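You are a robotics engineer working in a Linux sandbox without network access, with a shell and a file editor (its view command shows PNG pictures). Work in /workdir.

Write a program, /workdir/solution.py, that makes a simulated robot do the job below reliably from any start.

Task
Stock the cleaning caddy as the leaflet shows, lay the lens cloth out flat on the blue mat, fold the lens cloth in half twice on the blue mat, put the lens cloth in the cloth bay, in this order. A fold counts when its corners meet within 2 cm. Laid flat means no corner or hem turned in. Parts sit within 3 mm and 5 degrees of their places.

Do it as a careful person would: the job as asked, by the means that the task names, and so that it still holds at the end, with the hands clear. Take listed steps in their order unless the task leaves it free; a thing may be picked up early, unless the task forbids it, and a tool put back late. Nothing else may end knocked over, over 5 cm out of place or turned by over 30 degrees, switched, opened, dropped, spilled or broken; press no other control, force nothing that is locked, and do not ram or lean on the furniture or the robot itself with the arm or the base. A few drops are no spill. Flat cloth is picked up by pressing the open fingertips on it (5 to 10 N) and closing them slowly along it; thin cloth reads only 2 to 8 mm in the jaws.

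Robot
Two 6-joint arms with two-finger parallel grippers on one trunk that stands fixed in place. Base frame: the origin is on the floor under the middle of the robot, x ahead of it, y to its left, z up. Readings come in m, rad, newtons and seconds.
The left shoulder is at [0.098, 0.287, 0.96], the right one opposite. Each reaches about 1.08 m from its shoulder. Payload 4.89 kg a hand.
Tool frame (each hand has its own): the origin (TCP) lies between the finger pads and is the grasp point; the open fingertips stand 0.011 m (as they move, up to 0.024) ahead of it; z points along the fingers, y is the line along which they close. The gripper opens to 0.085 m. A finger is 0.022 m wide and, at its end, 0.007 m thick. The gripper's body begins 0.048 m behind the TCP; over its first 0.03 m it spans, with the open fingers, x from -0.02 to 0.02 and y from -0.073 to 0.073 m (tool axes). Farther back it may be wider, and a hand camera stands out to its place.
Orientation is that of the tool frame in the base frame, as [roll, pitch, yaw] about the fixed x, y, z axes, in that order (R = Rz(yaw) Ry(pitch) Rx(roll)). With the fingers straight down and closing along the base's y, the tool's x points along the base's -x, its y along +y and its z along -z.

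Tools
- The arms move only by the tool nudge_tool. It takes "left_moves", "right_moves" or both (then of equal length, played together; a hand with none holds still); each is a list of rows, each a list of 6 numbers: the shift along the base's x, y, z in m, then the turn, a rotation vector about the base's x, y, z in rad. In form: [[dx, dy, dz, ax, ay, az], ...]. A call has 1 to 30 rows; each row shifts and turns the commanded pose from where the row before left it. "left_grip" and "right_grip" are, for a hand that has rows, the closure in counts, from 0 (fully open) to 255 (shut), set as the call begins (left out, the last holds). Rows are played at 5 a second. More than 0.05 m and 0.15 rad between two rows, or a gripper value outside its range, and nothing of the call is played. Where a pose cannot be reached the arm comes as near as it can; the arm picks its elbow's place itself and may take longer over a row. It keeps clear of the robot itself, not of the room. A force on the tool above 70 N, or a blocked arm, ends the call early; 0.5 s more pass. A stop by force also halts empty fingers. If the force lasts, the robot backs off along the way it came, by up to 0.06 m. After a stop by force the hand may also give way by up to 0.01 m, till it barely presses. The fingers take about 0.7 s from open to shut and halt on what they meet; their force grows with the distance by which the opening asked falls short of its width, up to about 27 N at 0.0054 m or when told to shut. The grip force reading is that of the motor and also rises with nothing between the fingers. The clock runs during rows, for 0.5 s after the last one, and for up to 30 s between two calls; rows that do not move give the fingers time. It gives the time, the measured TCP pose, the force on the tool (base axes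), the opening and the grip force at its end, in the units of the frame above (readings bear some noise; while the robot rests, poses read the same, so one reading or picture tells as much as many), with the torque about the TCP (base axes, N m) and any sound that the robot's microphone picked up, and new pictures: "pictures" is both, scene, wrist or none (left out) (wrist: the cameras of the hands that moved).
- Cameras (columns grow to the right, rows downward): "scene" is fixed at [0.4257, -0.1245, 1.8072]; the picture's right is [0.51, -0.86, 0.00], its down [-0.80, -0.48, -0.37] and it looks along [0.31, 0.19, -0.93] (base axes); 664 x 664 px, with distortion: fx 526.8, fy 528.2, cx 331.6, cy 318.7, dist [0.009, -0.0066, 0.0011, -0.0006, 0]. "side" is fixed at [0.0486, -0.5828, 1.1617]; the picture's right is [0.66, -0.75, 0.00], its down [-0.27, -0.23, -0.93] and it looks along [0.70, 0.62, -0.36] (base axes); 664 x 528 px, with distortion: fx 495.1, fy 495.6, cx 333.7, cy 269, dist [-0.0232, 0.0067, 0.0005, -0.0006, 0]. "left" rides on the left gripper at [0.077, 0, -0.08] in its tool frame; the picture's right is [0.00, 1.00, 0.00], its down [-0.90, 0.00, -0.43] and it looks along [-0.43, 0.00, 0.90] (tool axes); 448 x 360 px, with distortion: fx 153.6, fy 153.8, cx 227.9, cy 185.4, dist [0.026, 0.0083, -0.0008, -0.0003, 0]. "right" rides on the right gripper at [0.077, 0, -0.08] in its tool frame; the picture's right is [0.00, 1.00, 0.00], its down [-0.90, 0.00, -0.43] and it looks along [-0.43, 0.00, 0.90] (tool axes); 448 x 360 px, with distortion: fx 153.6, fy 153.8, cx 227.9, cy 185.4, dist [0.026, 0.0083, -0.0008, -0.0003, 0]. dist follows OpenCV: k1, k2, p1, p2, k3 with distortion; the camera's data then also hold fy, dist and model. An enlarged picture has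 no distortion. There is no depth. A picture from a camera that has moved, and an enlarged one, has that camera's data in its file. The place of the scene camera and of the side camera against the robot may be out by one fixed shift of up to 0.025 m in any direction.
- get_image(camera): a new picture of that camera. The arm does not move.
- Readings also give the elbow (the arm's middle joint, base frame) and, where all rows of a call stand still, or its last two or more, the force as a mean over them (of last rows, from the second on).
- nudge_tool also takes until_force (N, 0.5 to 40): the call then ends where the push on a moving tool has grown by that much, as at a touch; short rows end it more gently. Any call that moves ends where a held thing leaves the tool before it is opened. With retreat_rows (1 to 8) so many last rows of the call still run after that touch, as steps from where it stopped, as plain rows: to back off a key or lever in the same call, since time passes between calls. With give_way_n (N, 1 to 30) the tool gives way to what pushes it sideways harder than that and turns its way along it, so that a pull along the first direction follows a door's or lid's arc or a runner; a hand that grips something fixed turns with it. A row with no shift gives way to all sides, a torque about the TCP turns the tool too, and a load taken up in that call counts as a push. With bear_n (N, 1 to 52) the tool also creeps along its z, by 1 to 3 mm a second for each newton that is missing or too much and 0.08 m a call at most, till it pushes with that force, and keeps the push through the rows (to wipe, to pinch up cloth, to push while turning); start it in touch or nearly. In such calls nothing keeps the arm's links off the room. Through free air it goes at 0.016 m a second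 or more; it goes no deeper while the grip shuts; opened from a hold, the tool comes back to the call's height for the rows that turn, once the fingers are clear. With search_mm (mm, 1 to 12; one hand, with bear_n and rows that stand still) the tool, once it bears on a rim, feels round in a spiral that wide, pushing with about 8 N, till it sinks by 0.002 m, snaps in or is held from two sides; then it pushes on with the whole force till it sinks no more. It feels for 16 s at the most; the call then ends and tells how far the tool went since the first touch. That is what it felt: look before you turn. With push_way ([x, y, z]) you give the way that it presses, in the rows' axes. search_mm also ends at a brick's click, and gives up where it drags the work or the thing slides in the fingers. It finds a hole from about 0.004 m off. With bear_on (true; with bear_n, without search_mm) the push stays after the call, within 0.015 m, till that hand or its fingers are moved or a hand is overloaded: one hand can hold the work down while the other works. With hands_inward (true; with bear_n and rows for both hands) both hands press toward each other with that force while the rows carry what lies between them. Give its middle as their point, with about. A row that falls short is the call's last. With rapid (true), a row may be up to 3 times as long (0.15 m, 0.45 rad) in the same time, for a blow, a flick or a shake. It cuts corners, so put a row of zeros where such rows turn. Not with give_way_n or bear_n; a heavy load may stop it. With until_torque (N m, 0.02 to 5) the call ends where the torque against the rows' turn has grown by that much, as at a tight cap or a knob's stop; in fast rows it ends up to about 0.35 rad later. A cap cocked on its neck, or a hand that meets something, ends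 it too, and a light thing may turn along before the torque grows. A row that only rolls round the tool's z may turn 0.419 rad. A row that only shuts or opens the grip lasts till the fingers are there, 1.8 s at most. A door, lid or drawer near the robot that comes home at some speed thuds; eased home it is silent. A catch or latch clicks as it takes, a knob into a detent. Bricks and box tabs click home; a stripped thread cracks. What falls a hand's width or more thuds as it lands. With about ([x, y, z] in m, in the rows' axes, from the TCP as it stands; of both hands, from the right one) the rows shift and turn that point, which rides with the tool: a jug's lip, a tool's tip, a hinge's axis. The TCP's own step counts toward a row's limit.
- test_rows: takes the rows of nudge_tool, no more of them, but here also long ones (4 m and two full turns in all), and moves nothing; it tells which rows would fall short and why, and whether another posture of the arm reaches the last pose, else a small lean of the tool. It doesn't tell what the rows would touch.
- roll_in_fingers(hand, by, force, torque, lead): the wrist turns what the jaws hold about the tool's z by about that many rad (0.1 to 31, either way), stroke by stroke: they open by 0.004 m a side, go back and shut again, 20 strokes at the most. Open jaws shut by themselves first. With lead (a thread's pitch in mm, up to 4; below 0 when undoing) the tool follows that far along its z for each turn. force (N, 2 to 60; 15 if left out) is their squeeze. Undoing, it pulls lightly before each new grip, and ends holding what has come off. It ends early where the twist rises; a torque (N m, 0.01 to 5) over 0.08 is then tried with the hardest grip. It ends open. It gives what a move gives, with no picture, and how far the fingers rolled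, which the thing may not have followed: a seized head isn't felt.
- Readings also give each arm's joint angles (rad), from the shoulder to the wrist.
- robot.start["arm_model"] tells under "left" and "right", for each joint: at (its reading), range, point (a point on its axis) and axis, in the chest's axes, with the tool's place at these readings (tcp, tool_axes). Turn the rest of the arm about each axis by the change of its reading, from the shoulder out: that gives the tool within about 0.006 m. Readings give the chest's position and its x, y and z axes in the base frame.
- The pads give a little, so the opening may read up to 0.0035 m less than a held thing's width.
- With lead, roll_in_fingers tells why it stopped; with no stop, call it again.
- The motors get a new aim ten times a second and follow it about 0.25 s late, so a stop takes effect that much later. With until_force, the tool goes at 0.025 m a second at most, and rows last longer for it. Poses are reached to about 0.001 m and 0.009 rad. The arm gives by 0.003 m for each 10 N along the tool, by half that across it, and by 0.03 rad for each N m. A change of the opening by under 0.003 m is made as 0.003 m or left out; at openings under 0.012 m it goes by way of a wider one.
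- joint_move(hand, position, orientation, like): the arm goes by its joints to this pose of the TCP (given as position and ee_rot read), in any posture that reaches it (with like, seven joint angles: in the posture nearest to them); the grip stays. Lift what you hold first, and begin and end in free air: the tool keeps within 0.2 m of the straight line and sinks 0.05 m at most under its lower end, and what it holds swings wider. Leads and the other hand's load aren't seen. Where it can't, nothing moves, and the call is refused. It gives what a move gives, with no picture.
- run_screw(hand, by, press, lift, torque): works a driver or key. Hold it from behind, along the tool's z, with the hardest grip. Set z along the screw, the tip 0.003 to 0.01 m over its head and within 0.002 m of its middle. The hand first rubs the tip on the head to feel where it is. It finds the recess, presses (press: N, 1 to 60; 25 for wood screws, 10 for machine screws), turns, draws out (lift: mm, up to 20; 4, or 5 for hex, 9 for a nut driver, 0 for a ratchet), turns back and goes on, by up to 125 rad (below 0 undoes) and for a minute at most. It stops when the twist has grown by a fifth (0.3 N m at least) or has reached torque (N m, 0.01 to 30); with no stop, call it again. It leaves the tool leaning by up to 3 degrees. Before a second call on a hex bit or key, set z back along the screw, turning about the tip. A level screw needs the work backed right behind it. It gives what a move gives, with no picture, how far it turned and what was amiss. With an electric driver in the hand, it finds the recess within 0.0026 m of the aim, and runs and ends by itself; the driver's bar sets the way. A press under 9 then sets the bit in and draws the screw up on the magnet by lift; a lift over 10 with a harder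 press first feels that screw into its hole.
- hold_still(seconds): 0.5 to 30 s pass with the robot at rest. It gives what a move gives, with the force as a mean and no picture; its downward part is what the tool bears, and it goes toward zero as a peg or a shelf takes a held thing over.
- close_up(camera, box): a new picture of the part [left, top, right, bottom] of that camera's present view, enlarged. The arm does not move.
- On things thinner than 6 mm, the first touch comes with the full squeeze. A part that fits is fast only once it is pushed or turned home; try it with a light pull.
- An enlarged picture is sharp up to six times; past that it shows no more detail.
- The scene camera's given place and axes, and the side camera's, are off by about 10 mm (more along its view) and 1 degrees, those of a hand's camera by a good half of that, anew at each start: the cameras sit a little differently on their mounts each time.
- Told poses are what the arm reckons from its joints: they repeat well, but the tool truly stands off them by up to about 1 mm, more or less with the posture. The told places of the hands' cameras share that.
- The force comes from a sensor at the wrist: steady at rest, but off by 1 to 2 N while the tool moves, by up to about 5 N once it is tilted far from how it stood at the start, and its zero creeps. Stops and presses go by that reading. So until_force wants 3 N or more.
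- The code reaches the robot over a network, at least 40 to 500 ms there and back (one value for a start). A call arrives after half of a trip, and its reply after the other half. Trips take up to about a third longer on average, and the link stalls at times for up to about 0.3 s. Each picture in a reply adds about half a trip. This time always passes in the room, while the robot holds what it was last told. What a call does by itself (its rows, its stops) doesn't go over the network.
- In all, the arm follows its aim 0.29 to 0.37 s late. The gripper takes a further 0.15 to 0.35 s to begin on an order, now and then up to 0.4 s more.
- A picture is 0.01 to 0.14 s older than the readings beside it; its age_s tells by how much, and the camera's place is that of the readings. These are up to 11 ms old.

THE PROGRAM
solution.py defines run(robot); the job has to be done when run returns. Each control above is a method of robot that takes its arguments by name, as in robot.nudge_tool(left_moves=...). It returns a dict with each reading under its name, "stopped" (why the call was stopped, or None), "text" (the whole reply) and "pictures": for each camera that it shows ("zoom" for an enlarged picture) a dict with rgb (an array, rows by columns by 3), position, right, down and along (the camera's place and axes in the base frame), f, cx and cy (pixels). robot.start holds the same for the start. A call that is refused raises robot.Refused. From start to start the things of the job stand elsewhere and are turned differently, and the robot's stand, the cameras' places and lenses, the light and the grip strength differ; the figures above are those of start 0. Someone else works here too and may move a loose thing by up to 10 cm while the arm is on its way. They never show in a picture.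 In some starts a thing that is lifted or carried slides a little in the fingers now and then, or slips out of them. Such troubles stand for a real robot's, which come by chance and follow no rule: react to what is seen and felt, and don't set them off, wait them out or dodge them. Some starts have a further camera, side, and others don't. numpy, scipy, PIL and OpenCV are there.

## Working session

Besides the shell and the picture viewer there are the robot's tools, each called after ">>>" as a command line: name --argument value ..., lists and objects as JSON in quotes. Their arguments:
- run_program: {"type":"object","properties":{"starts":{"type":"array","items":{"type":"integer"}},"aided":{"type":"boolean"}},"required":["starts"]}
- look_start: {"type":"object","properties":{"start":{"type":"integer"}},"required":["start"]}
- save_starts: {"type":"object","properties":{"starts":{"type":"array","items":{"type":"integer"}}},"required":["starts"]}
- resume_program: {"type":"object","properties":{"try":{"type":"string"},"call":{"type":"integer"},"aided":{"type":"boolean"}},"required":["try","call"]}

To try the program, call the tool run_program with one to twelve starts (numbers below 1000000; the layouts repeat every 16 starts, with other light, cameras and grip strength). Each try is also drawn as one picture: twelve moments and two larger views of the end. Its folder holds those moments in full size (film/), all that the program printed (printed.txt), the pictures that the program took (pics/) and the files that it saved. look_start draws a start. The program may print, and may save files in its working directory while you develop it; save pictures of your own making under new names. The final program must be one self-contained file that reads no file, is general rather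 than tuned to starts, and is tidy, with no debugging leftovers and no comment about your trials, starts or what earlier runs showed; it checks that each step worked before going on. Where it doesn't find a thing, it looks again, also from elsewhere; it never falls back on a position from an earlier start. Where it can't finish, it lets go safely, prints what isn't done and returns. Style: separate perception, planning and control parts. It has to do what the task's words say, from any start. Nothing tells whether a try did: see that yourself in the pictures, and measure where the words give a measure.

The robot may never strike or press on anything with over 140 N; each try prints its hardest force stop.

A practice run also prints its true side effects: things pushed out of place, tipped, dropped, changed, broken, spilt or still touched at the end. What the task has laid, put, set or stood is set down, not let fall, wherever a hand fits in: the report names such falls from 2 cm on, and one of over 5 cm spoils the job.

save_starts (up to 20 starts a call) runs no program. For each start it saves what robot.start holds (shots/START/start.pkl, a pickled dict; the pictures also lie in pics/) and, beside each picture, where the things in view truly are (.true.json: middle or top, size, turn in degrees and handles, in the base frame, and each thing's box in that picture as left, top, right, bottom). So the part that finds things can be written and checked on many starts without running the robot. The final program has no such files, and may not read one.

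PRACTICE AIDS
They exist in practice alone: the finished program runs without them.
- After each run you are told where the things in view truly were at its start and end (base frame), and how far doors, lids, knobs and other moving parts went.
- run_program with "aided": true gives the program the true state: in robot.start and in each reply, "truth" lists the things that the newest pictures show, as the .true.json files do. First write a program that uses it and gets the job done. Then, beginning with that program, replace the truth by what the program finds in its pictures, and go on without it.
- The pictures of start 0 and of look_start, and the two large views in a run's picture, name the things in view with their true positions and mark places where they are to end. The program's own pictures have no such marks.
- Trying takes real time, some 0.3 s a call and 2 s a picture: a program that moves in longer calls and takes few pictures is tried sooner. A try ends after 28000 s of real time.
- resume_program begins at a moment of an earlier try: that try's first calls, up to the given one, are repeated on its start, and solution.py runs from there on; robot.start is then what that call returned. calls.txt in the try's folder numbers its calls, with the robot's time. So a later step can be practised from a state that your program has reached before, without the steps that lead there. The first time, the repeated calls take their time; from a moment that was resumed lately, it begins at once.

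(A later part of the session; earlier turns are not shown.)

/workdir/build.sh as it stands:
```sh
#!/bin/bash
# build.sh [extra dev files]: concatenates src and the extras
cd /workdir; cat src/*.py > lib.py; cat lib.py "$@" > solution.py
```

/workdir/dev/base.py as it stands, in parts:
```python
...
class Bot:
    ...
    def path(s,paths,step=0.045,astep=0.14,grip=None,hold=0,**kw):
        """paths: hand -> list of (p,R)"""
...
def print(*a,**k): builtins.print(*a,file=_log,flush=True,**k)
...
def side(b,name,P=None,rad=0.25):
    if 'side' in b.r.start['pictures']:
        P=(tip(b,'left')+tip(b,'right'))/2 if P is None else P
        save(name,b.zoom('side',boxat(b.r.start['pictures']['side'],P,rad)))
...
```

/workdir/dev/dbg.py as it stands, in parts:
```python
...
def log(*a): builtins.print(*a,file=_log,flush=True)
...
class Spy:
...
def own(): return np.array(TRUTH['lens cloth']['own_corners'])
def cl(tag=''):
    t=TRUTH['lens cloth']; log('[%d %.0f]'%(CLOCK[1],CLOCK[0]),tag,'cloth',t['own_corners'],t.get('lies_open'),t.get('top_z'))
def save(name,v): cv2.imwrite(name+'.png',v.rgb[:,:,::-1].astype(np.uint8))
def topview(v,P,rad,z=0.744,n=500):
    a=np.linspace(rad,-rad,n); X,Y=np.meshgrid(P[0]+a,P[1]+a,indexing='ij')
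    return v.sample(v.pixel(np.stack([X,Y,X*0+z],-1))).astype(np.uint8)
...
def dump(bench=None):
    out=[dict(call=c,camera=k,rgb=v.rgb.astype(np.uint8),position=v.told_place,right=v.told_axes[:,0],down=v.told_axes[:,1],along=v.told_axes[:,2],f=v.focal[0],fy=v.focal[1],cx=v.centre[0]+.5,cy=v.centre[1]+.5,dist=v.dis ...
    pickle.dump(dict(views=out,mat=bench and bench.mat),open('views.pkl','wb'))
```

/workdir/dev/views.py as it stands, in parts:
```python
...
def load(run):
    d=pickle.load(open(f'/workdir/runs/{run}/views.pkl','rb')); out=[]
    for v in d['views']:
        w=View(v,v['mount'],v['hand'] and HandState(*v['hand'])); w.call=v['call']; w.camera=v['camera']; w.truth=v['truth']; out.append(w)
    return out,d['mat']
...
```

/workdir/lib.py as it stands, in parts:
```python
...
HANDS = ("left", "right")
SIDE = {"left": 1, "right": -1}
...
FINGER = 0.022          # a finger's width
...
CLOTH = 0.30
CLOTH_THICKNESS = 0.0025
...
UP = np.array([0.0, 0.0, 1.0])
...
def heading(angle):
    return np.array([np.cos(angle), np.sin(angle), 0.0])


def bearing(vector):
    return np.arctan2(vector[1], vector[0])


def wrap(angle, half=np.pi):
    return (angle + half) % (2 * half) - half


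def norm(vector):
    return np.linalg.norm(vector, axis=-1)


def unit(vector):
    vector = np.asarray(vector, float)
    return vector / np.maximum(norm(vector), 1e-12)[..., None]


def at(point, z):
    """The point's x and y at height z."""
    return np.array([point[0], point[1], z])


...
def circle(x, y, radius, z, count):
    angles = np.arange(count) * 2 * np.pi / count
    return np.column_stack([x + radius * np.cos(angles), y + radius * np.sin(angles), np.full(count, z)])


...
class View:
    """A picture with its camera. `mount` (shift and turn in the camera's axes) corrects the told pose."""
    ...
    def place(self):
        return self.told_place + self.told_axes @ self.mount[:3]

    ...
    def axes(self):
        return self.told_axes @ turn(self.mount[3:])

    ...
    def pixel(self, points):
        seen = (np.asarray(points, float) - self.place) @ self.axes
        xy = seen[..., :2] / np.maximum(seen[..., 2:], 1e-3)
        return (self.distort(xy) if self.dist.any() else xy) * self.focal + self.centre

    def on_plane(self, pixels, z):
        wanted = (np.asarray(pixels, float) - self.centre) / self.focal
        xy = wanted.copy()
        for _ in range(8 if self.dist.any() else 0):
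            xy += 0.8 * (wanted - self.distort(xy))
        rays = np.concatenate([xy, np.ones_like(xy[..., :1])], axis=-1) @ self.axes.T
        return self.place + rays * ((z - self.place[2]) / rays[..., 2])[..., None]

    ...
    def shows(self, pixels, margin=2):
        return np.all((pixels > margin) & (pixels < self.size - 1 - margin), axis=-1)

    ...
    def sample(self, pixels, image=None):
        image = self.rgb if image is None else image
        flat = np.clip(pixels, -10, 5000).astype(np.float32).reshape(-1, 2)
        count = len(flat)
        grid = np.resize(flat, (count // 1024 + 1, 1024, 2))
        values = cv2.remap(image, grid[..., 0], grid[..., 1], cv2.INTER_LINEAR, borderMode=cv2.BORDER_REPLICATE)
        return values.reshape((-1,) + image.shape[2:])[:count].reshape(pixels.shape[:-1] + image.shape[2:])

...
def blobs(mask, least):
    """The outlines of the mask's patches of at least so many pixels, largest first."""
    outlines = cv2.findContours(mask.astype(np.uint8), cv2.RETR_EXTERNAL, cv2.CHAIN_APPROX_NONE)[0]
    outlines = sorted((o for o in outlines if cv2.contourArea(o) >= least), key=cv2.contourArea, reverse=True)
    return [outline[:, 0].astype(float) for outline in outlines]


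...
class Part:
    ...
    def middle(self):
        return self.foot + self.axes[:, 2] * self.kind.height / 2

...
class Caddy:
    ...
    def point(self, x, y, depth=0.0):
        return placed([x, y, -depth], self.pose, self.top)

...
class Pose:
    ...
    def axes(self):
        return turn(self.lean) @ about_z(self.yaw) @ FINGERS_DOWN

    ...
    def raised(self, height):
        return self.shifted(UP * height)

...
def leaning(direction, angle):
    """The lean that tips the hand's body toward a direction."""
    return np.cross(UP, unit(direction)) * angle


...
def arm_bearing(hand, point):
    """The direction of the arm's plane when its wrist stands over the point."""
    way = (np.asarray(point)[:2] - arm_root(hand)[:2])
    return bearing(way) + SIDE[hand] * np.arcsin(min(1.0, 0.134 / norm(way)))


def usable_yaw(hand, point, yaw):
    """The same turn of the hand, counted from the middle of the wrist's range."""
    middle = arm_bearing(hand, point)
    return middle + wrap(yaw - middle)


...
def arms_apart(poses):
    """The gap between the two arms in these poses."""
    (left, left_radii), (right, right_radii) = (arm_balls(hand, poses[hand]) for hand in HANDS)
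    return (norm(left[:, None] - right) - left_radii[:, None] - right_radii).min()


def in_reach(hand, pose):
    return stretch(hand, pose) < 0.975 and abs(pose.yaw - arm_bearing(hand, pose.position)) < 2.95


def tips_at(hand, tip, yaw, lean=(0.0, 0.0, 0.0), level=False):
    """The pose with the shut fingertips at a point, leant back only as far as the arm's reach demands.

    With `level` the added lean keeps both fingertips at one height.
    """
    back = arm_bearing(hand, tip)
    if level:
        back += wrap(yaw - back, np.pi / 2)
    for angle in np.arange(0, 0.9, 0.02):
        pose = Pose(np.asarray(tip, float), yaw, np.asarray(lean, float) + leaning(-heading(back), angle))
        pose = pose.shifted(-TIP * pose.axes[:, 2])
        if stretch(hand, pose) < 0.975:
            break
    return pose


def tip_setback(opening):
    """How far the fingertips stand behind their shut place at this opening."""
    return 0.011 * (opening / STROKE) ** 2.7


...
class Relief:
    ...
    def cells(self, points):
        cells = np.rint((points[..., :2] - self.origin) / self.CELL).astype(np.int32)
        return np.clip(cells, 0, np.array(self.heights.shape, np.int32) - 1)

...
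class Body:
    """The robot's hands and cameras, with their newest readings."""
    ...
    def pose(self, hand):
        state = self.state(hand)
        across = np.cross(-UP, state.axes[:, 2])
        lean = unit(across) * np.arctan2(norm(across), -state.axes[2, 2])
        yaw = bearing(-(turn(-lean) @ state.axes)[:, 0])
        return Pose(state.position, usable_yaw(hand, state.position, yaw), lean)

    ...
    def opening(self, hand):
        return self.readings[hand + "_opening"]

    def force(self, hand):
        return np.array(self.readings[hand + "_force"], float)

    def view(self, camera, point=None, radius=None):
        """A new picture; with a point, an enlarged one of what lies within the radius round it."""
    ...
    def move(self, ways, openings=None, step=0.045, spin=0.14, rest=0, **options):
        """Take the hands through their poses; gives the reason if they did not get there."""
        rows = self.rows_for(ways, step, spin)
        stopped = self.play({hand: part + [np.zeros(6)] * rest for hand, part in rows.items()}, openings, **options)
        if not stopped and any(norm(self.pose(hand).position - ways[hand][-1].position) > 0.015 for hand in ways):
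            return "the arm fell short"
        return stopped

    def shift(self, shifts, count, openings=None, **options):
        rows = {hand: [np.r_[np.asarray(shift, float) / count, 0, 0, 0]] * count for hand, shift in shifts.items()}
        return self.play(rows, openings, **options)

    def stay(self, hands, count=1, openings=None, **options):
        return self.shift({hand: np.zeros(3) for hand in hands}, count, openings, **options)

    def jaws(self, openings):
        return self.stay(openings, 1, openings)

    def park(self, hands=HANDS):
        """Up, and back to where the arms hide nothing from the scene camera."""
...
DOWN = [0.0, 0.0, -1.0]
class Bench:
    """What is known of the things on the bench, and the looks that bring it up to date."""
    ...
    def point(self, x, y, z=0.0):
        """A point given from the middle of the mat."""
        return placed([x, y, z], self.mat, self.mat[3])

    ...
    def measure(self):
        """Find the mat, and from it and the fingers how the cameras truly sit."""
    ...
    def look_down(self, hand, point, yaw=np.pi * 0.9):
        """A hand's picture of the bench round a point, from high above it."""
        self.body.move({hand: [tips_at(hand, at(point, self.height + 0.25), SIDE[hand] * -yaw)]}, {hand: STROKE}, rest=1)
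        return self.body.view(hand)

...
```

View /workdir/v/a.png

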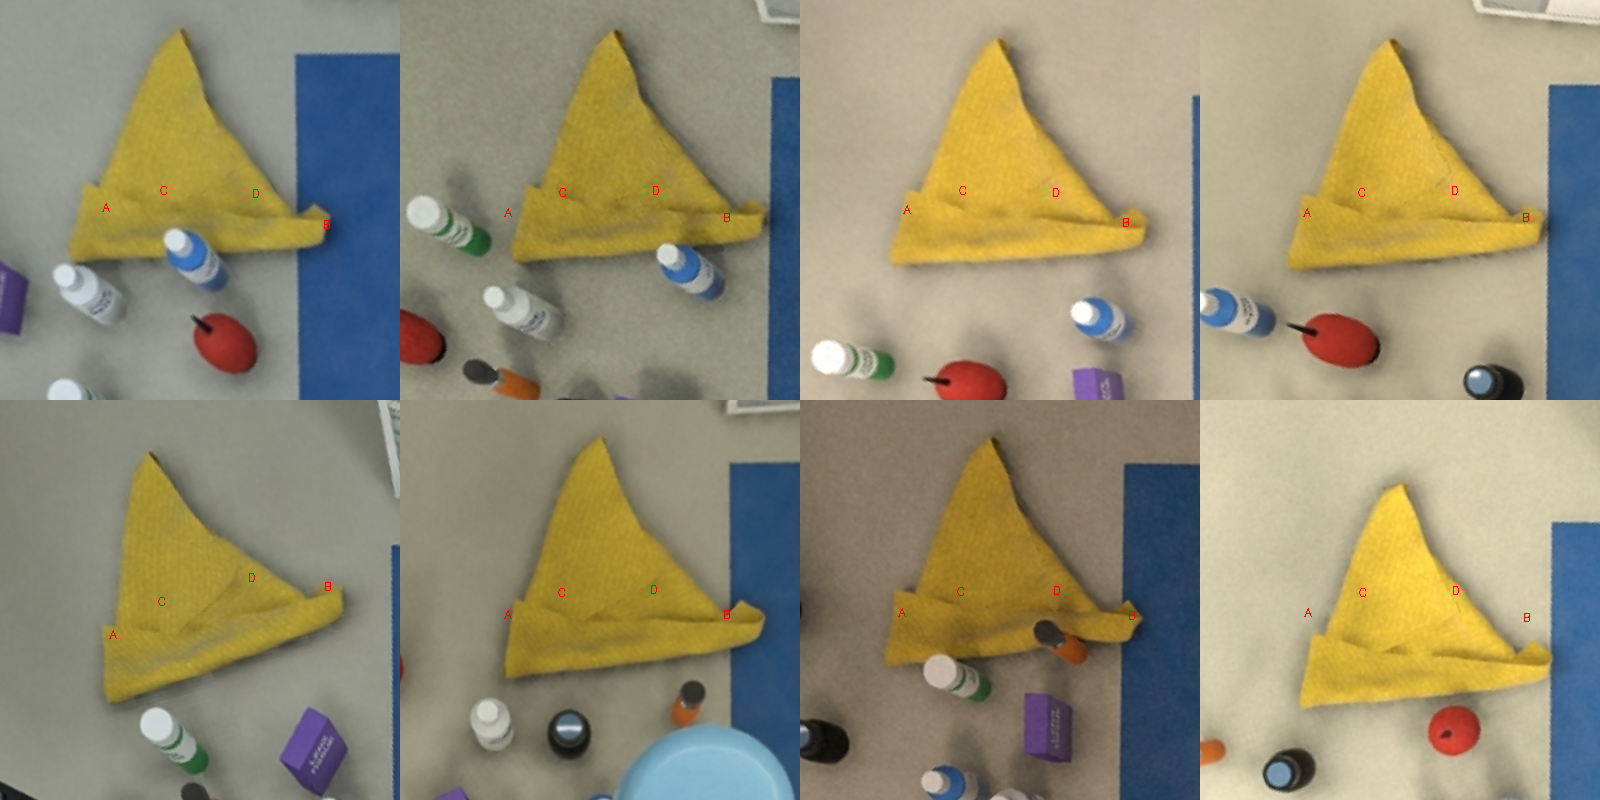

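```bash
cd /workdir && cat src/e_mat.py src/g_caddy.py && cat > src/h_cloth.py <<'EOF'
# ---------------------------------------------------------------- perception: the cloth

class Plan:
    """A view laid out on a level plane, a millimetre a cell; rows run along x and columns along y."""
    CELL = 0.001

    def __init__(self, view, middle, radius):
        steps = np.arange(-radius, radius, self.CELL)
        self.origin = middle - [radius, radius, 0]
        pixels = view.pixel(middle + np.stack(np.meshgrid(steps, steps, [0], indexing="ij"), axis=-1)[:, :, 0])
        self.rgb = view.sample(pixels) * view.shows(pixels)[..., None]

    def points(self, cells):
        return self.origin + self.CELL * np.column_stack([cells, np.zeros(len(cells))])


def yellow(rgb):
    red, green, blue = np.moveaxis(cv2.GaussianBlur(rgb, (0, 0), 1.0), -1, 0)
    return ((np.minimum(red, green) - blue) / (red + green + blue + 20) > 0.15) & (green > 0.68 * red)


def evenly(outline, step):
    """A closed outline, smoothed, counter-clockwise and with its points one step apart."""
    outline = uniform_filter1d(outline, 3, axis=0, mode="wrap")
    if np.cross(outline, np.roll(outline, -1, axis=0))[:, 2].sum() < 0:
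        outline = outline[::-1]
    closed = np.vstack([outline, outline[:1]])
    lengths = np.r_[0, np.cumsum(norm(np.diff(closed, axis=0)))]
    return np.column_stack([np.interp(np.arange(0, lengths[-1], step), lengths, c) for c in closed.T])


class Cloth:
    """The cloth as it shows from above: its outline, and the lines of shade that folds draw on it."""
    STEP = 0.002

    def __init__(self, plan, cells):
        self.outline = evenly(plan.points(cells), self.STEP)
        mask = cv2.fillPoly(np.zeros(plan.rgb.shape[:2], np.uint8), [cells[:, ::-1].astype(np.int32)], 1)
        self.middle = plan.points(np.argwhere(mask)).mean(axis=0)
        self.spread = mask.sum() * plan.CELL ** 2 / CLOTH ** 2
        inner = cv2.erode(mask, np.ones((5, 5), np.uint8)).astype(np.float32)
        light = np.log(plan.rgb[..., :2].mean(axis=-1) + 10).astype(np.float32) * inner
        fine, coarse = (cv2.GaussianBlur(light, (0, 0), size) / (cv2.GaussianBlur(inner, (0, 0), size) + 1e-6) for size in (2, 12))
        self.shade = (coarse - fine) * inner
        self.folds = plan.points(np.argwhere(self.shade > 0.07))

    def bends(self, length):
        """How far the outline turns at each point, over a length to either side; above 0 at a corner, below at a notch."""
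        count = round(length / self.STEP)
        before, after = self.outline - np.roll(self.outline, count, axis=0), np.roll(self.outline, -count, axis=0) - self.outline
        return wrap(bearing(after.T) - bearing(before.T))

    def inward(self, index, length=0.02):
        """The direction that halves the outline's angle at a point."""
        count = round(length / self.STEP)
        return np.cross(UP, unit(self.outline[(index + count) % len(self.outline)] - self.outline[index - count]))

    @cached_property
    def tips(self):
        """The outline's sharp places, as indices."""
        bends = self.bends(0.012)
        return np.flatnonzero((bends > 0.9) & (bends == maximum_filter1d(bends, 11, mode="wrap")))

    def notch(self, index):
        """How sharply the outline bends inward near a tip, as it does where one layer's corner lies on another."""
        return -np.take(self.bends(0.01), index + np.arange(-16, 17), mode="wrap").min()

    @cached_property
    def corners(self):
        """The four points of the outline that span the most, as indices in the outline's order."""
        hull = np.sort(cv2.convexHull(self.outline[:, :2].astype(np.float32), returnPoints=False)[:, 0])
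        points = self.outline[hull]
        ways = points[None] - points[:, None]
        areas = np.cross(ways[:, :, None], ways[:, None])[..., 2]
        a, b = np.unravel_index(np.ptp(areas, axis=2).argmax(), ways.shape[:2])
        return np.sort(hull[[a, b, areas[a, b].argmin(), areas[a, b].argmax()]])

    @cached_property
    def sides(self):
        """The outline from each of the four corners to the next."""
        ends = [*self.corners, self.corners[0] + len(self.outline)]
        return [np.take(self.outline, range(a, b + 1), axis=0, mode="wrap") for a, b in zip(ends, ends[1:])]

    def edge(self, point, direction):
        """Where the way from a point along a direction last leaves the cloth."""
        offsets = self.outline - point
        aside = abs(offsets @ np.cross(UP, direction))
        return point + direction * (offsets @ direction)[aside <= max(self.STEP, aside.min())].max()


def find_cloth(view, z):
    """The largest yellow patch that a view shows, taken to lie at a height, or None."""
    patches = blobs(yellow(view.rgb), 150)
    if not patches:
        return None
    points = view.on_plane(patches[0], z)
    plan = Plan(view, (points.min(axis=0) + points.max(axis=0)) / 2, min(0.3, np.ptp(points, axis=0).max() / 2 + 0.02))
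    patches = blobs(yellow(plan.rgb), 1500)
    return Cloth(plan, patches[0][:, ::-1]) if patches else None


EOF
cat > src/o_cloth.py <<'EOF'
# ---------------------------------------------------------------- planning: two hands on the cloth

@dataclass
class Span:
    """The line between the two hands' fingertips. Their jaws close across it, and their cameras look in along it."""
    middle: np.ndarray
    angle: float        # of the way from the right hand to the left
    width: float
    tilt: float = 0.0   # of both hands, toward `ahead`

    @classmethod
    def between(cls, left, right):
        return cls((left + right) / 2, np.pi / 2 + wrap(bearing(left - right) - np.pi / 2), norm(left - right))

    @property
    def ahead(self):
        return heading(self.angle - np.pi / 2)

    def outward(self, hand):
        return SIDE[hand] * heading(self.angle)

    def tip(self, hand):
        return self.middle + self.outward(hand) * self.width / 2

    def shifted(self, shift):
        return replace(self, middle=self.middle + shift)

    def toward(self, other, share):
        return Span(*(a + share * (b - a) for a, b in zip(vars(self).values(), vars(other).values())))

    def poses(self, level=False, twists=None):
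        """Both hands' poses, leant apart as far as keeps the arms clear of each other."""
        twists = twists or {"left": -np.pi, "right": 0.0}
        for spread in np.arange(0, 0.61, 0.04):
            poses = {hand: tips_at(hand, self.tip(hand), self.angle + twists[hand],
                                   leaning(self.outward(hand), spread) + leaning(self.ahead, self.tilt), level) for hand in HANDS}
            if arms_apart(poses) > 0.005:
                break
        return poses


def spans_along(stops, step=0.03):
    """Spans at small steps from each stop to the next."""
    return [a.toward(b, share) for a, b in zip(stops, stops[1:])
            for share in np.linspace(0, 1, int(max(norm(b.middle - a.middle) / step, abs(b.angle - a.angle) / 0.12)) + 2)[1:]]


def on_fingertips(pose):
    """The pose raised so far that the fingertips' lower edge, not their middle, is at its place."""
    return pose.raised(abs(pose.axes[2, :2]) @ [FINGER / 2, 0.007])


def workable(poses):
    return all(in_reach(hand, pose) for hand, pose in poses.items()) and arms_apart(poses) > -0.005


EOF
sed -i 's/for angle in np.arange(0, 0.9, 0.02):/for angle in np.arange(0, 1.45, 0.02):/; s/arm_bearing(hand, pose.position)) < 2.95/arm_bearing(hand, pose.position)) < 3.0/' src/m_arm.py
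./build.sh && cat > dev/t14.py <<'EOF'
import sys; sys.path.insert(0,'/workdir')
from lib import *
import time
np.set_printoptions(precision=3,suppress=True,linewidth=200)
for w in (0.27,0.11):
  print('width',w)
  for x in (0.76,0.82,0.87):
    for y in (-0.27,-0.15,0,0.1,0.18):
        row=[]
        for a in np.radians([0,25,45,90,135,155,180]):
            p=Span(np.array([x,y,0.745]),a,w).poses(True)
            row.append('%s %3d %.2f/%.2f'%('ok' if workable(p) else '--',1000*arms_apart(p),norm(p['left'].lean),norm(p['right'].lean)))
        print(x,'%5.2f'%y,' | '.join(row))
t=time.time(); [Span(np.array([1.0,-0.1,1.05]),1.57,0.27).poses() for _ in range(10)]; print(time.time()-t)
EOF
python3 dev/t14.py
```

```text
# ---------------------------------------------------------------- perception: the mat and the cameras' mounts

def find_mat(view):
    """The mat's rough pose and height, from the blue square on the bench, or None."""
    red, blue = tint(cv2.GaussianBlur(view.rgb, (0, 0), 1.0))
    for outline in blobs((blue - red > 0.6) & (blue > 0.15), 2000):
        centre, size, degrees = cv2.minAreaRect(view.on_plane(outline, BENCH_HEIGHT)[:, :2].astype(np.float32))
        if 0.75 * MAT < min(size) and max(size) < 1.25 * MAT:
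            return np.array([*centre, wrap(np.radians(degrees), np.pi / 4), BENCH_HEIGHT])
    return None


def pad_edges(view):
    """The open finger pads' free edges as a hand's camera sees them: points and directions."""
    points, directions = [], []
    for side in (-1, 1):
        y = side * view.hand.opening / 2
        for a, b in (([0.007, y, PAD_END], [-0.007, y, PAD_END]), ([-FINGER / 2, y, 0.003], [-FINGER / 2, y, -0.022])):
            points.append(np.linspace(a, b, 8))
            directions.append(np.tile(side * unit(np.subtract(b, a)), (8, 1)))
    return view.hand.position + np.vstack(points) @ view.hand.axes.T, np.vstack(directions) @ view.hand.axes.T


def calibrate(views, mat, mounts):
    """Fit the mat (x, y, yaw, z) and the cameras' mounts, in place, to the edges of the mat and of the finger pads.

    Gives the least share of the mat's outline that a view confirms.
    """
    outline, directions = along_outline(rectangle(0, 0, (MAT, MAT), 0), 0.012)
    spread = np.concatenate([[1.0] * 4] + [MOUNT_ERROR[name] for name in mounts])
    state = np.concatenate([np.zeros(4)] + list(mounts.values()))
    origin = mat.copy()

    def apply(values):
        mat[:] = origin + values[:4]
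        for k, mount in enumerate(mounts.values()):
            mount[:] = values[4 + 6 * k:10 + 6 * k]
        return placed(outline, mat, mat[3])

    def residuals(values, sightings):
        points = apply(values)
        misses = [edges.misses(points if pads is None else pads, found)[clear] / noise
                  for edges, pads, found, clear, noise in sightings]
        return np.concatenate([np.arcsinh(np.concatenate(misses)), values / spread])

    for reach, pad_reach in ((0.045, 0), (0.02, 0), (0.008, 12), (0.004, 5), (0.003, 2.5)):
        points, sightings = apply(state), []
        for view in views:
            pixels = max(2.5, reach * view.scale(at(mat, mat[3])))
            edges = Edges(view, points, directions @ about_z(mat[2]).T, pixels, sense=(-1, 0, 1))
            sightings.append((edges, None, *edges.best(0.15), max(0.3, pixels / 12)))
            if view.hand and pad_reach:
                pads, ways = pad_edges(view)
                edges = Edges(view, pads, ways, pad_reach, sense=(-0.2, -0.3, -0.5))
                sightings.append((edges, pads, *edges.best(0.2), 0.3))
        state = least_squares(residuals, state, x_scale=spread.clip(0, 0.02), args=(sightings,), max_nfev=8).x
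    points = apply(state)
    return min(np.mean(clear & (abs(edges.misses(points, found)) < 1))
               for edges, pads, found, clear, _ in sightings if pads is None)


# ---------------------------------------------------------------- perception: the caddy

@dataclass
class Caddy:
    pose: np.ndarray    # x, y, yaw
    top: float
    score: float = 0.0

    def point(self, x, y, depth=0.0):
        return placed([x, y, -depth], self.pose, self.top)

    def seated(self, kind):
        return Part(kind, self.point(*kind.well, WELL_DEPTH), about_z(self.pose[2]))


def caddy_outline(step, filled=()):
    """Points and directions of the edges on the caddy's top, in its own frame."""
    shapes = [rectangle(0, 0, CADDY, 0), rectangle(0, BAY_MIDDLE, BAY, 0)]
    pieces = [along_outline(shape, 2 * step) for shape in shapes]
    for kind in KINDS:
        if kind in filled:
            continue
        if kind.length:
            rim = rectangle(*kind.well, (2 * kind.radius + 0.002, kind.length + 0.002), -0.001)
        else:
            rim = circle(*kind.well, kind.radius + 0.0012, -0.001, int(2 * np.pi * kind.radius / step))
        pieces.append(along_outline(rim, step))
    return np.vstack([points for points, _ in pieces]), np.vstack([directions for _, directions in pieces])


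def fit_caddy(guess, view, reach, filled=()):
    """The caddy near a guess, by the edges on its top."""
    points, directions = caddy_outline(0.005, filled)
    caddy = guess
    for motions, reaches in (([0, 1, 5], [reach, reach, 7 * reach]), ([0, 1, 5, 2], [0.0015, 0.0015, 0.01, 0.0007])):
        twist, score = align(view, placed(points, caddy.pose, caddy.top), directions @ about_z(caddy.pose[2]).T,
                             caddy.point(0, 0), np.eye(6)[motions], reaches)
        caddy = Caddy(caddy.pose + twist[[0, 1, 5]], caddy.top + twist[2], score)
    return caddy


def search_caddy(view, middle, span, top, filled=()):
    """The best match for the caddy with its middle within `span` (x, y) of a point."""
    cell, margin, turns = 0.002, 0.2, 12
    xs, ys = (middle[k] + np.arange(-span[k] - margin, span[k] + margin, cell) for k in (0, 1))
    pixels = view.pixel(np.stack(np.meshgrid(xs, ys, [top], indexing="ij"), axis=-1)[:, :, 0])
    plan = cv2.GaussianBlur(np.log(view.sample(pixels).mean(axis=-1) + 20), (0, 0), 0.7)
    along_x, along_y = np.gradient(plan)
    steps = []
    for angle in np.arange(turns) * np.pi / turns:
        across = abs(along_y * np.cos(angle) - along_x * np.sin(angle))
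        along = abs(along_x * np.cos(angle) + along_y * np.sin(angle))
        step = np.tanh(np.maximum(across - 2 * along, 0) / 0.04) * view.shows(pixels)
        steps.append(np.ascontiguousarray(cv2.dilate(step.astype(np.float32), np.ones((4, 4)))[::2, ::2]))
    points, directions = caddy_outline(0.012, filled)
    edge = int(margin / cell / 2)
    rows, columns = np.array(steps[0].shape) - 2 * edge
    guesses = []
    for yaw in np.arange(0, 2 * np.pi, np.pi / 45):
        cells = np.rint(placed(points, (0, 0, yaw))[:, :2] / cell / 2).astype(int) + edge
        kinds = np.rint((np.arctan2(directions[:, 1], directions[:, 0]) + yaw) / np.pi * turns).astype(int) % turns
        votes = sum(steps[k][i:i + rows, j:j + columns] for k, (i, j) in zip(kinds, cells))
        i, j = np.unravel_index(votes.argmax(), votes.shape)
        guesses.append(Caddy(np.array([xs[2 * (i + edge)], ys[2 * (j + edge)], wrap(yaw)]), top, votes[i, j]))
    guesses.sort(key=lambda caddy: -caddy.score)
    return max((fit_caddy(guess, view, 0.007, filled) for guess in guesses[:4]), key=lambda caddy: caddy.score)

width 0.27
0.76 -0.27 -- -10 0.84/0.60 | --   8 0.88/0.56 | --   9 1.00/0.44 | ok 156 0.00/0.00 | ok  73 0.00/0.00 | ok  54 0.00/0.00 | --  39 0.00/0.00
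0.76 -0.15 ok   7 0.60/0.36 | ok   6 0.56/0.04 | ok  43 0.44/0.00 | ok 162 0.00/0.00 | ok  87 0.00/0.00 | ok  61 0.00/0.00 | ok  53 0.00/0.00
0.76  0.00 ok  18 0.14/0.00 | ok  74 0.00/0.00 | ok 107 0.00/0.00 | ok 161 0.00/0.00 | ok 107 0.00/0.00 | ok  74 0.00/0.00 | ok  18 0.00/0.14
0.76  0.10 ok  52 0.00/0.00 | ok  65 0.00/0.00 | ok  94 0.00/0.00 | ok 161 0.00/0.00 | ok 121 0.00/0.00 | ok  28 0.00/0.28 | ok   9 0.12/0.40
0.76  0.18 --  53 0.00/0.00 | ok  59 0.00/0.00 | ok  84 0.00/0.00 | ok 162 0.00/0.00 | --   8 0.44/1.00 | --  14 0.60/0.84 | -- -14 0.60/0.84
0.82 -0.27 -- -12 0.84/0.60 | --  18 0.84/0.60 | --   8 1.00/0.44 | ok 209 0.24/0.00 | ok  74 0.00/0.00 | ok  54 0.00/0.00 | --  34 0.16/0.02
0.82 -0.15 -- -17 0.84/0.60 | --   8 0.84/0.60 | --  12 0.96/0.48 | ok 162 0.00/0.00 | ok  87 0.00/0.00 | ok  56 0.00/0.02 | ok  22 0.00/0.12
0.82  0.00 ok   6 0.40/0.12 | ok  13 0.30/0.00 | ok  85 0.10/0.00 | ok 162 0.00/0.00 | ok  85 0.00/0.10 | ok  13 0.00/0.30 | ok   6 0.12/0.40
0.82  0.10 ok  14 0.20/0.04 | ok  45 0.08/0.00 | ok  93 0.00/0.00 | ok 162 0.00/0.00 | --   5 0.48/0.96 | --   5 0.60/0.84 | -- -18 0.60/0.84
0.82  0.18 --  27 0.10/0.00 | ok  59 0.00/0.00 | ok  84 0.00/0.00 | ok 163 0.00/0.00 | --  16 0.48/0.96 | --  11 0.60/0.84 | -- -16 0.60/0.84
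0.87 -0.27 -- -14 0.84/0.60 | --  15 0.84/0.60 | --   8 1.00/0.44 | ok 252 0.62/0.00 | ok  95 0.10/0.02 | ok  46 0.12/0.16 | --  34 0.36/0.22
0.87 -0.15 -- -18 0.84/0.60 | --   6 0.84/0.60 | --   7 0.96/0.48 | ok 194 0.12/0.00 | ok  62 0.00/0.12 | ok  14 0.04/0.26 | ok  12 0.12/0.34
0.87  0.00 ok   4 0.70/0.60 | ok   5 0.72/0.44 | --  14 0.88/0.56 | ok 162 0.00/0.00 | --  14 0.56/0.88 | ok   5 0.44/0.72 | ok   4 0.60/0.70
0.87  0.10 ok   6 0.42/0.16 | ok  13 0.36/0.08 | ok  48 0.22/0.00 | ok 162 0.00/0.00 | --  13 0.52/0.92 | --   3 0.60/0.84 | -- -19 0.60/0.84
0.87  0.18 --   8 0.30/0.08 | ok   9 0.22/0.00 | ok  66 0.08/0.00 | ok 209 0.00/0.24 | --  11 0.48/0.96 | --   8 0.60/0.84 | -- -17 0.60/0.84
width 0.11
0.76 -0.27 -- -76 0.84/0.60 | -- -65 0.84/0.60 | -- -64 0.84/0.60 | ok  49 0.24/0.00 | ok   8 0.16/0.16 | ok  24 0.24/0.24 | --  14 0.24/0.20
0.76 -0.15 ok   5 0.20/0.60 | ok  10 0.20/0.40 | ok  10 0.14/0.20 | ok  20 0.04/0.04 | ok   9 0.12/0.12 | ok  12 0.20/0.20 | ok  23 0.24/0.24
0.76  0.00 ok  12 0.16/0.28 | ok   8 0.16/0.16 | ok  17 0.08/0.08 | ok  19 0.04/0.04 | ok  17 0.08/0.08 | ok   8 0.16/0.16 | ok  12 0.28/0.16
0.76  0.10 ok  23 0.24/0.24 | ok  16 0.20/0.20 | ok  16 0.12/0.12 | ok  19 0.04/0.04 | ok  10 0.04/0.04 | ok  10 0.24/0.02 | ok   8 0.48/0.06
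0.76  0.18 --  24 0.24/0.24 | ok   9 0.20/0.20 | ok   5 0.12/0.12 | ok  20 0.04/0.04 | -- -64 0.60/0.84 | ok   5 0.52/0.40 | -- -18 0.60/0.32
0.82 -0.27 -- -77 0.84/0.60 | -- -65 0.84/0.60 | -- -64 0.84/0.60 | ok  90 0.60/0.00 | ok  11 0.28/0.04 | ok   8 0.30/0.12 | --  31 0.52/0.00
0.82 -0.15 -- -48 0.48/0.60 | -- -68 0.84/0.60 | -- -64 0.84/0.60 | ok  26 0.10/0.00 | ok   9 0.12/0.12 | ok  11 0.20/0.20 | ok  11 0.28/0.16
0.82  0.00 ok  13 0.06/0.52 | ok   9 0.00/0.32 | ok  16 0.08/0.08 | ok  20 0.04/0.04 | ok  16 0.08/0.08 | ok   9 0.32/0.00 | ok  13 0.52/0.06
0.82  0.10 ok  14 0.10/0.36 | ok  15 0.20/0.20 | ok  16 0.12/0.12 | ok  20 0.04/0.04 | -- -64 0.60/0.84 | ok   9 0.60/0.36 | -- -22 0.60/0.30
0.82  0.18 --  12 0.20/0.24 | ok   9 0.20/0.20 | ok   5 0.12/0.12 | ok  46 0.00/0.22 | -- -64 0.60/0.84 | -- -67 0.60/0.84 | -- -55 0.60/0.64
0.87 -0.27 -- -78 0.84/0.60 | -- -66 0.84/0.60 | -- -64 0.84/0.60 | -- 160 1.44/0.00 | ok  39 0.44/0.00 | ok  22 0.48/0.00 | -- 160 1.44/0.00
0.87 -0.15 -- -80 0.84/0.60 | -- -69 0.84/0.60 | -- -64 0.84/0.60 | ok  72 0.44/0.00 | ok   6 0.14/0.08 | ok  11 0.36/0.04 | ok  12 0.48/0.02
0.87  0.00 -- -18 0.26/0.60 | ok   6 0.26/0.56 | ok   8 0.32/0.40 | ok  20 0.04/0.04 | ok   8 0.40/0.32 | ok   6 0.56/0.26 | -- -18 0.60/0.26
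0.87  0.10 ok   6 0.08/0.52 | ok   7 0.04/0.40 | ok   9 0.08/0.12 | ok  49 0.00/0.24 | -- -65 0.60/0.84 | -- -70 0.60/0.84 | -- -66 0.60/0.56
0.87  0.18 --  14 0.02/0.44 | ok   9 0.08/0.32 | ok   7 0.04/0.20 | ok  88 0.00/0.58 | -- -64 0.60/0.84 | -- -68 0.60/0.84 | -- -80 0.60/0.84
0.056116342544555664
```

```bash
cd /workdir && cat > dev/e19.py <<'EOF'
def level(bench): return bench.mat[3]+CLOTH_THICKNESS
NS=[0]
def look(b,bench,tag,z=None):
    b.park(); z=z or level(bench)
    c=find_cloth(b.view('scene'),z); v=b.view('scene',c.middle,0.26); c=find_cloth(v,z); cl(tag)
    K=c.outline[c.corners]; T=own()
    log('   spread %.3f'%c.spread,'chords',np.array([norm(s[0]-s[-1]) for s in c.sides]),'arcs',np.array([len(s)*c.STEP for s in c.sides]),'folds',len(c.folds),'err',np.array([norm((T-k)[:,:2]).min() for k in K])*1000)
    im=topview(v,bench.point(0,0),0.25).copy(); M=bench.point(0,0)
    for k in T: cv2.circle(im,(int((M[1]+.25-k[1])*1000),int((M[0]+.25-k[0])*1000)),4,(255,0,0),1)
    NS[0]+=1; cv2.imwrite('t%d%s.png'%(NS[0],tag),im[:,:,::-1]); return c
def follow(b,stops,twists=None,step=0.03,**k):
    P=[s.poses(twists=twists) for s in spans_along(stops)]
    r=b.move({h:[p[h] for p in P] for h in HANDS},step=step+0.005,**k)
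    if r: log('   follow:',r)
    return r
def pinch(b,poses,w,force=7):
    b.move({h:[p.raised(0.003-tip_setback(w))] for h,p in poses.items()},{h:w for h in poses})
    b.stay(poses,5,bear_n=force,push_way=DOWN); b.stay(poses,2,{h:0 for h in poses},bear_n=force,push_way=DOWN); log('pinched',[(h,b.opening(h),round(norm(poses[h].lean),2)) for h in poses])
def over(b,poses,w):
    r=b.move({h:[tips_at(h,p.tip+UP*0.13,p.yaw,p.lean),p.raised(0.04)] for h,p in poses.items()},{h:w for h in poses})
    if r: log('   over:',r)
def now(b): return Span.between(b.tip('left'),b.tip('right'))
def taut(b,s,most):
    n=int(min(30,(most-s.width)/0.003))
    if n>0: b.shift({h:s.outward(h)*0.0015*n for h in HANDS},n,until_force=4)
    w=now(b).width; log('taut %.3f'%w,[b.opening(h) for h in HANDS]); return replace(s,width=w-0.006)
def hang_lay(b,bench,s,end,sign,twists=None,length=0.28):
    s=replace(s,width=s.width-0.004); up=s.shifted(UP*0.1)
    top=Span(at(bench.point(-0.03,0),level(bench)+length+0.045),end.angle,s.width); top.middle[1]=end.middle[1]
    follow(b,[s,up,top],twists); top=taut(b,top,0.30); end=replace(end,width=top.width); d=sign*end.ahead
    flat=replace(end,tilt=0)
    follow(b,[top,flat.shifted(-d*(length+0.03)+UP*(length+0.03)),flat.shifted(-d*length+UP*(length-0.025)),end.shifted(-d*0.05+UP*0.04),end.shifted(-d*0.005+UP*0.02)],twists)
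    return end
def down(b,s,z,twists=None):
    P={h:on_fingertips(p).raised(z) for h,p in s.poses(twists=twists).items()}; b.move({h:[p] for h,p in P.items()},step=0.01); return P
def rise(b,d=np.zeros(3)): b.move({h:[b.pose(h).shifted(d*0.01+UP*0.03),tips_at(h,b.tip(h)+UP*0.09,b.pose(h).yaw,b.pose(h).lean)] for h in HANDS},step=0.02)
def heap(b,bench,tilt,ang):
    c=look(b,bench,'heap',bench.height+0.01)
    log([(c.outline[i][:2],round(c.notch(i),2),round(np.degrees(bearing(c.inward(i))))) for i in c.tips])
    A,B=sorted(sorted(c.tips,key=c.notch)[-2:],key=lambda i:-c.outline[i][1])
    n=c.inward(A); P=at(c.outline[A]+0.012*n,bench.height+0.009); pl=tips_at('left',P,usable_yaw('left',P,bearing(-n)),level=True)
    n=c.inward(B); P=at(c.outline[B]+0.018*n,bench.height+0.0045); pr=on_fingertips(tips_at('right',P,arm_bearing('right',P)+0.25,level=True))
    log('A',pl.tip-own()[0],pl.yaw,'B',pr.tip-own()[1],pr.yaw,pr.lean)
    over(b,{'left':pl},0.055); b.move({'left':[pl]},step=0.03)
    for w in (0.035,0.015,0): b.jaws({'left':w})
    log('A',b.opening('left'))
    over(b,{'right':pr},0.05); pinch(b,{'right':pr},0.05)
    s=now(b); tw={h:b.pose(h).yaw-s.angle for h in HANDS}; s=replace(s,width=min(s.width,0.204))
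    end=hang_lay(b,bench,s,Span(at([0.69,bench.mat[1]+0.0],level(bench)),np.pi/2+ang,0,-tilt),-1,tw)
    down(b,end,0.006,tw); b.stay(HANDS,2,{h:0.035 for h in HANDS}); rise(b,-end.ahead)
def spots(c,side,inside,aside):
    out=[]
    for k,e in ((side[0],unit(side[-1]-side[0])),(side[-1],unit(side[0]-side[-1]))):
        n=np.cross(UP,unit(side[-1]-side[0]))
        p=c.edge(k+e*0.03+n*max(inside,0.02),-e)+e*aside
        out.append(c.edge(p,-n)+n*inside)
    return out
def spans_on(a,b): return [Span(at((a+b)/2,a[2]),np.pi/2+wrap(bearing(p-q)-np.pi/2),norm(a-b)) for p,q in ((a,b),(b,a))]
def best_span(a,b):
    def cost(s):
        P=s.poses(True); return sum(norm(p.lean) for p in P.values())+abs(s.angle-np.pi/2)*0.3+5*(not workable(P))
    return min(spans_on(a,b),key=cost)
def side_toward(c,d): return max(c.sides,key=lambda s:s.mean(0)@d)
def hem_round(b,bench,c,d,sign,style,m):
    w=0.045; s=best_span(*spots(c,side_toward(c,d),w/2+m,0.014)); P={h:on_fingertips(p) for h,p in s.poses(True).items()}; log('span',s)
    over(b,P,w); pinch(b,P,w)
    tilt={'a':0.26,'b':-0.5,'c':0,'d':-0.5,'e':-0.9,'f':0.6}[style]
    end=hang_lay(b,bench,now(b),Span(at(bench.point(sign*0.10,0),level(bench)),np.pi/2,0,sign*tilt),sign); d=sign*end.ahead
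    if style in 'ac':
        down(b,end,0.001); b.stay(HANDS,4,bear_n=4,push_way=DOWN); b.stay(HANDS,5,{h:0.085 if style=='a' else w for h in HANDS},bear_n=4,push_way=DOWN)
        if style=='a': b.shift({h:d*0.03 for h in HANDS},5,bear_n=4,push_way=DOWN)
    else:
        down(b,end,0.018 if style=='d' else 0.005); b.stay(HANDS,2,{h:0.03 for h in HANDS})
    rise(b,d)
def smooth(b,bench,c,d,dist,inside=0.007,force=3):
    s=best_span(*spots(c,side_toward(c,d),inside,0.016)); d=s.ahead*np.sign(s.ahead@d); s=replace(s,tilt=0.2*np.sign(s.ahead@d))
    e=replace(s.shifted(d*dist),width=s.width+0.006); lean={h:p.lean for h,p in e.poses().items()}
    P={h:on_fingertips(tips_at(h,s.tip(h),p.yaw,p.lean)) for h,p in e.poses().items()}
    over(b,P,0); b.move({h:[p.raised(0.003)] for h,p in P.items()},step=0.02); b.stay(HANDS,3,bear_n=force,push_way=DOWN)
    b.shift({h:e.tip(h)-s.tip(h) for h in HANDS},6,bear_n=force,push_way=DOWN); log('smoothed',[(b.force(h),round(norm(P[h].lean),2)) for h in HANDS]); rise(b)
def run(robot):
    robot=Spy(robot); b=Body(robot); bench=Bench(b); n=int(os.getcwd().split('start')[-1]); X=np.array([1.,0,0]); Y=np.array([0,1.,0])
    sign,style,m,tilt=VAR[n]; log(VAR[n])
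    try:
        bench.measure(); heap(b,bench,tilt,0.0); c=look(b,bench,'r1')
        hem_round(b,bench,c,Y,sign,style,m); c=look(b,bench,'r2'+style)
        smooth(b,bench,c,sign*X,0.04); c=look(b,bench,'s')
        hem_round(b,bench,c,-X,sign,style,m); c=look(b,bench,'r3')
        smooth(b,bench,c,sign*X,0.04); c=look(b,bench,'s')
    finally: dump(bench)
VAR={14:(-1,'a',.002,.6),30:(-1,'b',.006,.6),46:(-1,'c',.006,.6),62:(-1,'d',.006,.3),78:(-1,'e',.006,.3),94:(-1,'f',-.008,.9),
     2:(1,'b',.006,.6),18:(1,'d',.002,.6),34:(1,'e',.002,.9),1:(1,'b',-.008,.3),17:(-1,'b',.002,.9),33:(1,'c',.002,.6)}
EOF
./build.sh dev/dbg.py dev/e19.py && python3 -c "import ast;ast.parse(open('solution.py').read())" && cat > dev/t15.py <<'EOF'
import sys; sys.path.insert(0,'/workdir')
from lib import *
import pickle,time
np.set_printoptions(precision=3,suppress=True,linewidth=200)
for s in (3,9,14,10):
    st=pickle.load(open(f'shots/{s}/start.pkl','rb')); v=View(st['pictures']['scene'],np.zeros(6)); t=time.time(); c=find_cloth(v,0.75)
    print(s,'%.2f'%c.spread,[(c.outline[i][:2],round(c.notch(i),2),round(np.degrees(bearing(c.inward(i))))) for i in c.tips],c.corners,len(c.folds),time.time()-t)
EOF
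python3 dev/t15.py
```

```text
3 0.31 [(array([0.958, 0.115]), np.float64(1.18), 169), (array([1.126, 0.244]), np.float64(0.28), 153), (array([0.974, 0.339]), np.float64(0.99), -126), (array([0.906, 0.354]), np.float64(0.2), -48)] [ 97 133 260 389] 1322 0.04561471939086914
9 0.31 [(array([0.966, 0.171]), np.float64(0.86), 138), (array([0.969, 0.187]), np.float64(0.89), -171), (array([1.1  , 0.358]), np.float64(0.2), 178), (array([0.926, 0.405]), np.float64(1.14), -111), (array([0.854, 0.396]), np.float64(0.27), -26)] [112 134 262 394] 444 0.023083209991455078
14 0.30 [(array([0.83 , 0.115]), np.float64(0.05), 44), (array([0.852, 0.11 ]), np.float64(0.57), 113), (array([0.863, 0.126]), np.float64(1.04), 176), (array([1.021, 0.254]), np.float64(0.26), 157), (array([0.869, 0.345]), np.float64(0.92), -123), (array([0.801, 0.356]), np.float64(0.16), -47)] [ 98 132 256 384] 1557 0.018731117248535156
10 0.33 [(array([0.87 , 0.123]), np.float64(0.01), 113), (array([0.881, 0.143]), np.float64(1.21), -177), (array([1.046, 0.281]), np.float64(0.15), 162), (array([0.809, 0.376]), np.float64(0.14), -39)] [101 137 269 401] 935 0.019460201263427734
```

```bash
cd /workdir && python3 - <<'EOF'
s=open('dev/e19.py').read()
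s=s.replace("""    log([(c.outline[i][:2],round(c.notch(i),2)""","""    log('scene',[(c.outline[i][:2],round(c.notch(i),2),round(np.degrees(bearing(c.inward(i))))) for i in c.tips])
    bench.look_down('left',c.middle-[0.09,0.04,0]); v=b.view('left',c.middle,0.19); save('heapw',v); c=find_cloth(v,bench.height+0.012)
    log([(c.outline[i][:2],round(c.notch(i),2)""")
open('dev/e19.py','w').write(s)
EOF
./build.sh dev/dbg.py dev/e19.py
```

```text
(no output)
```

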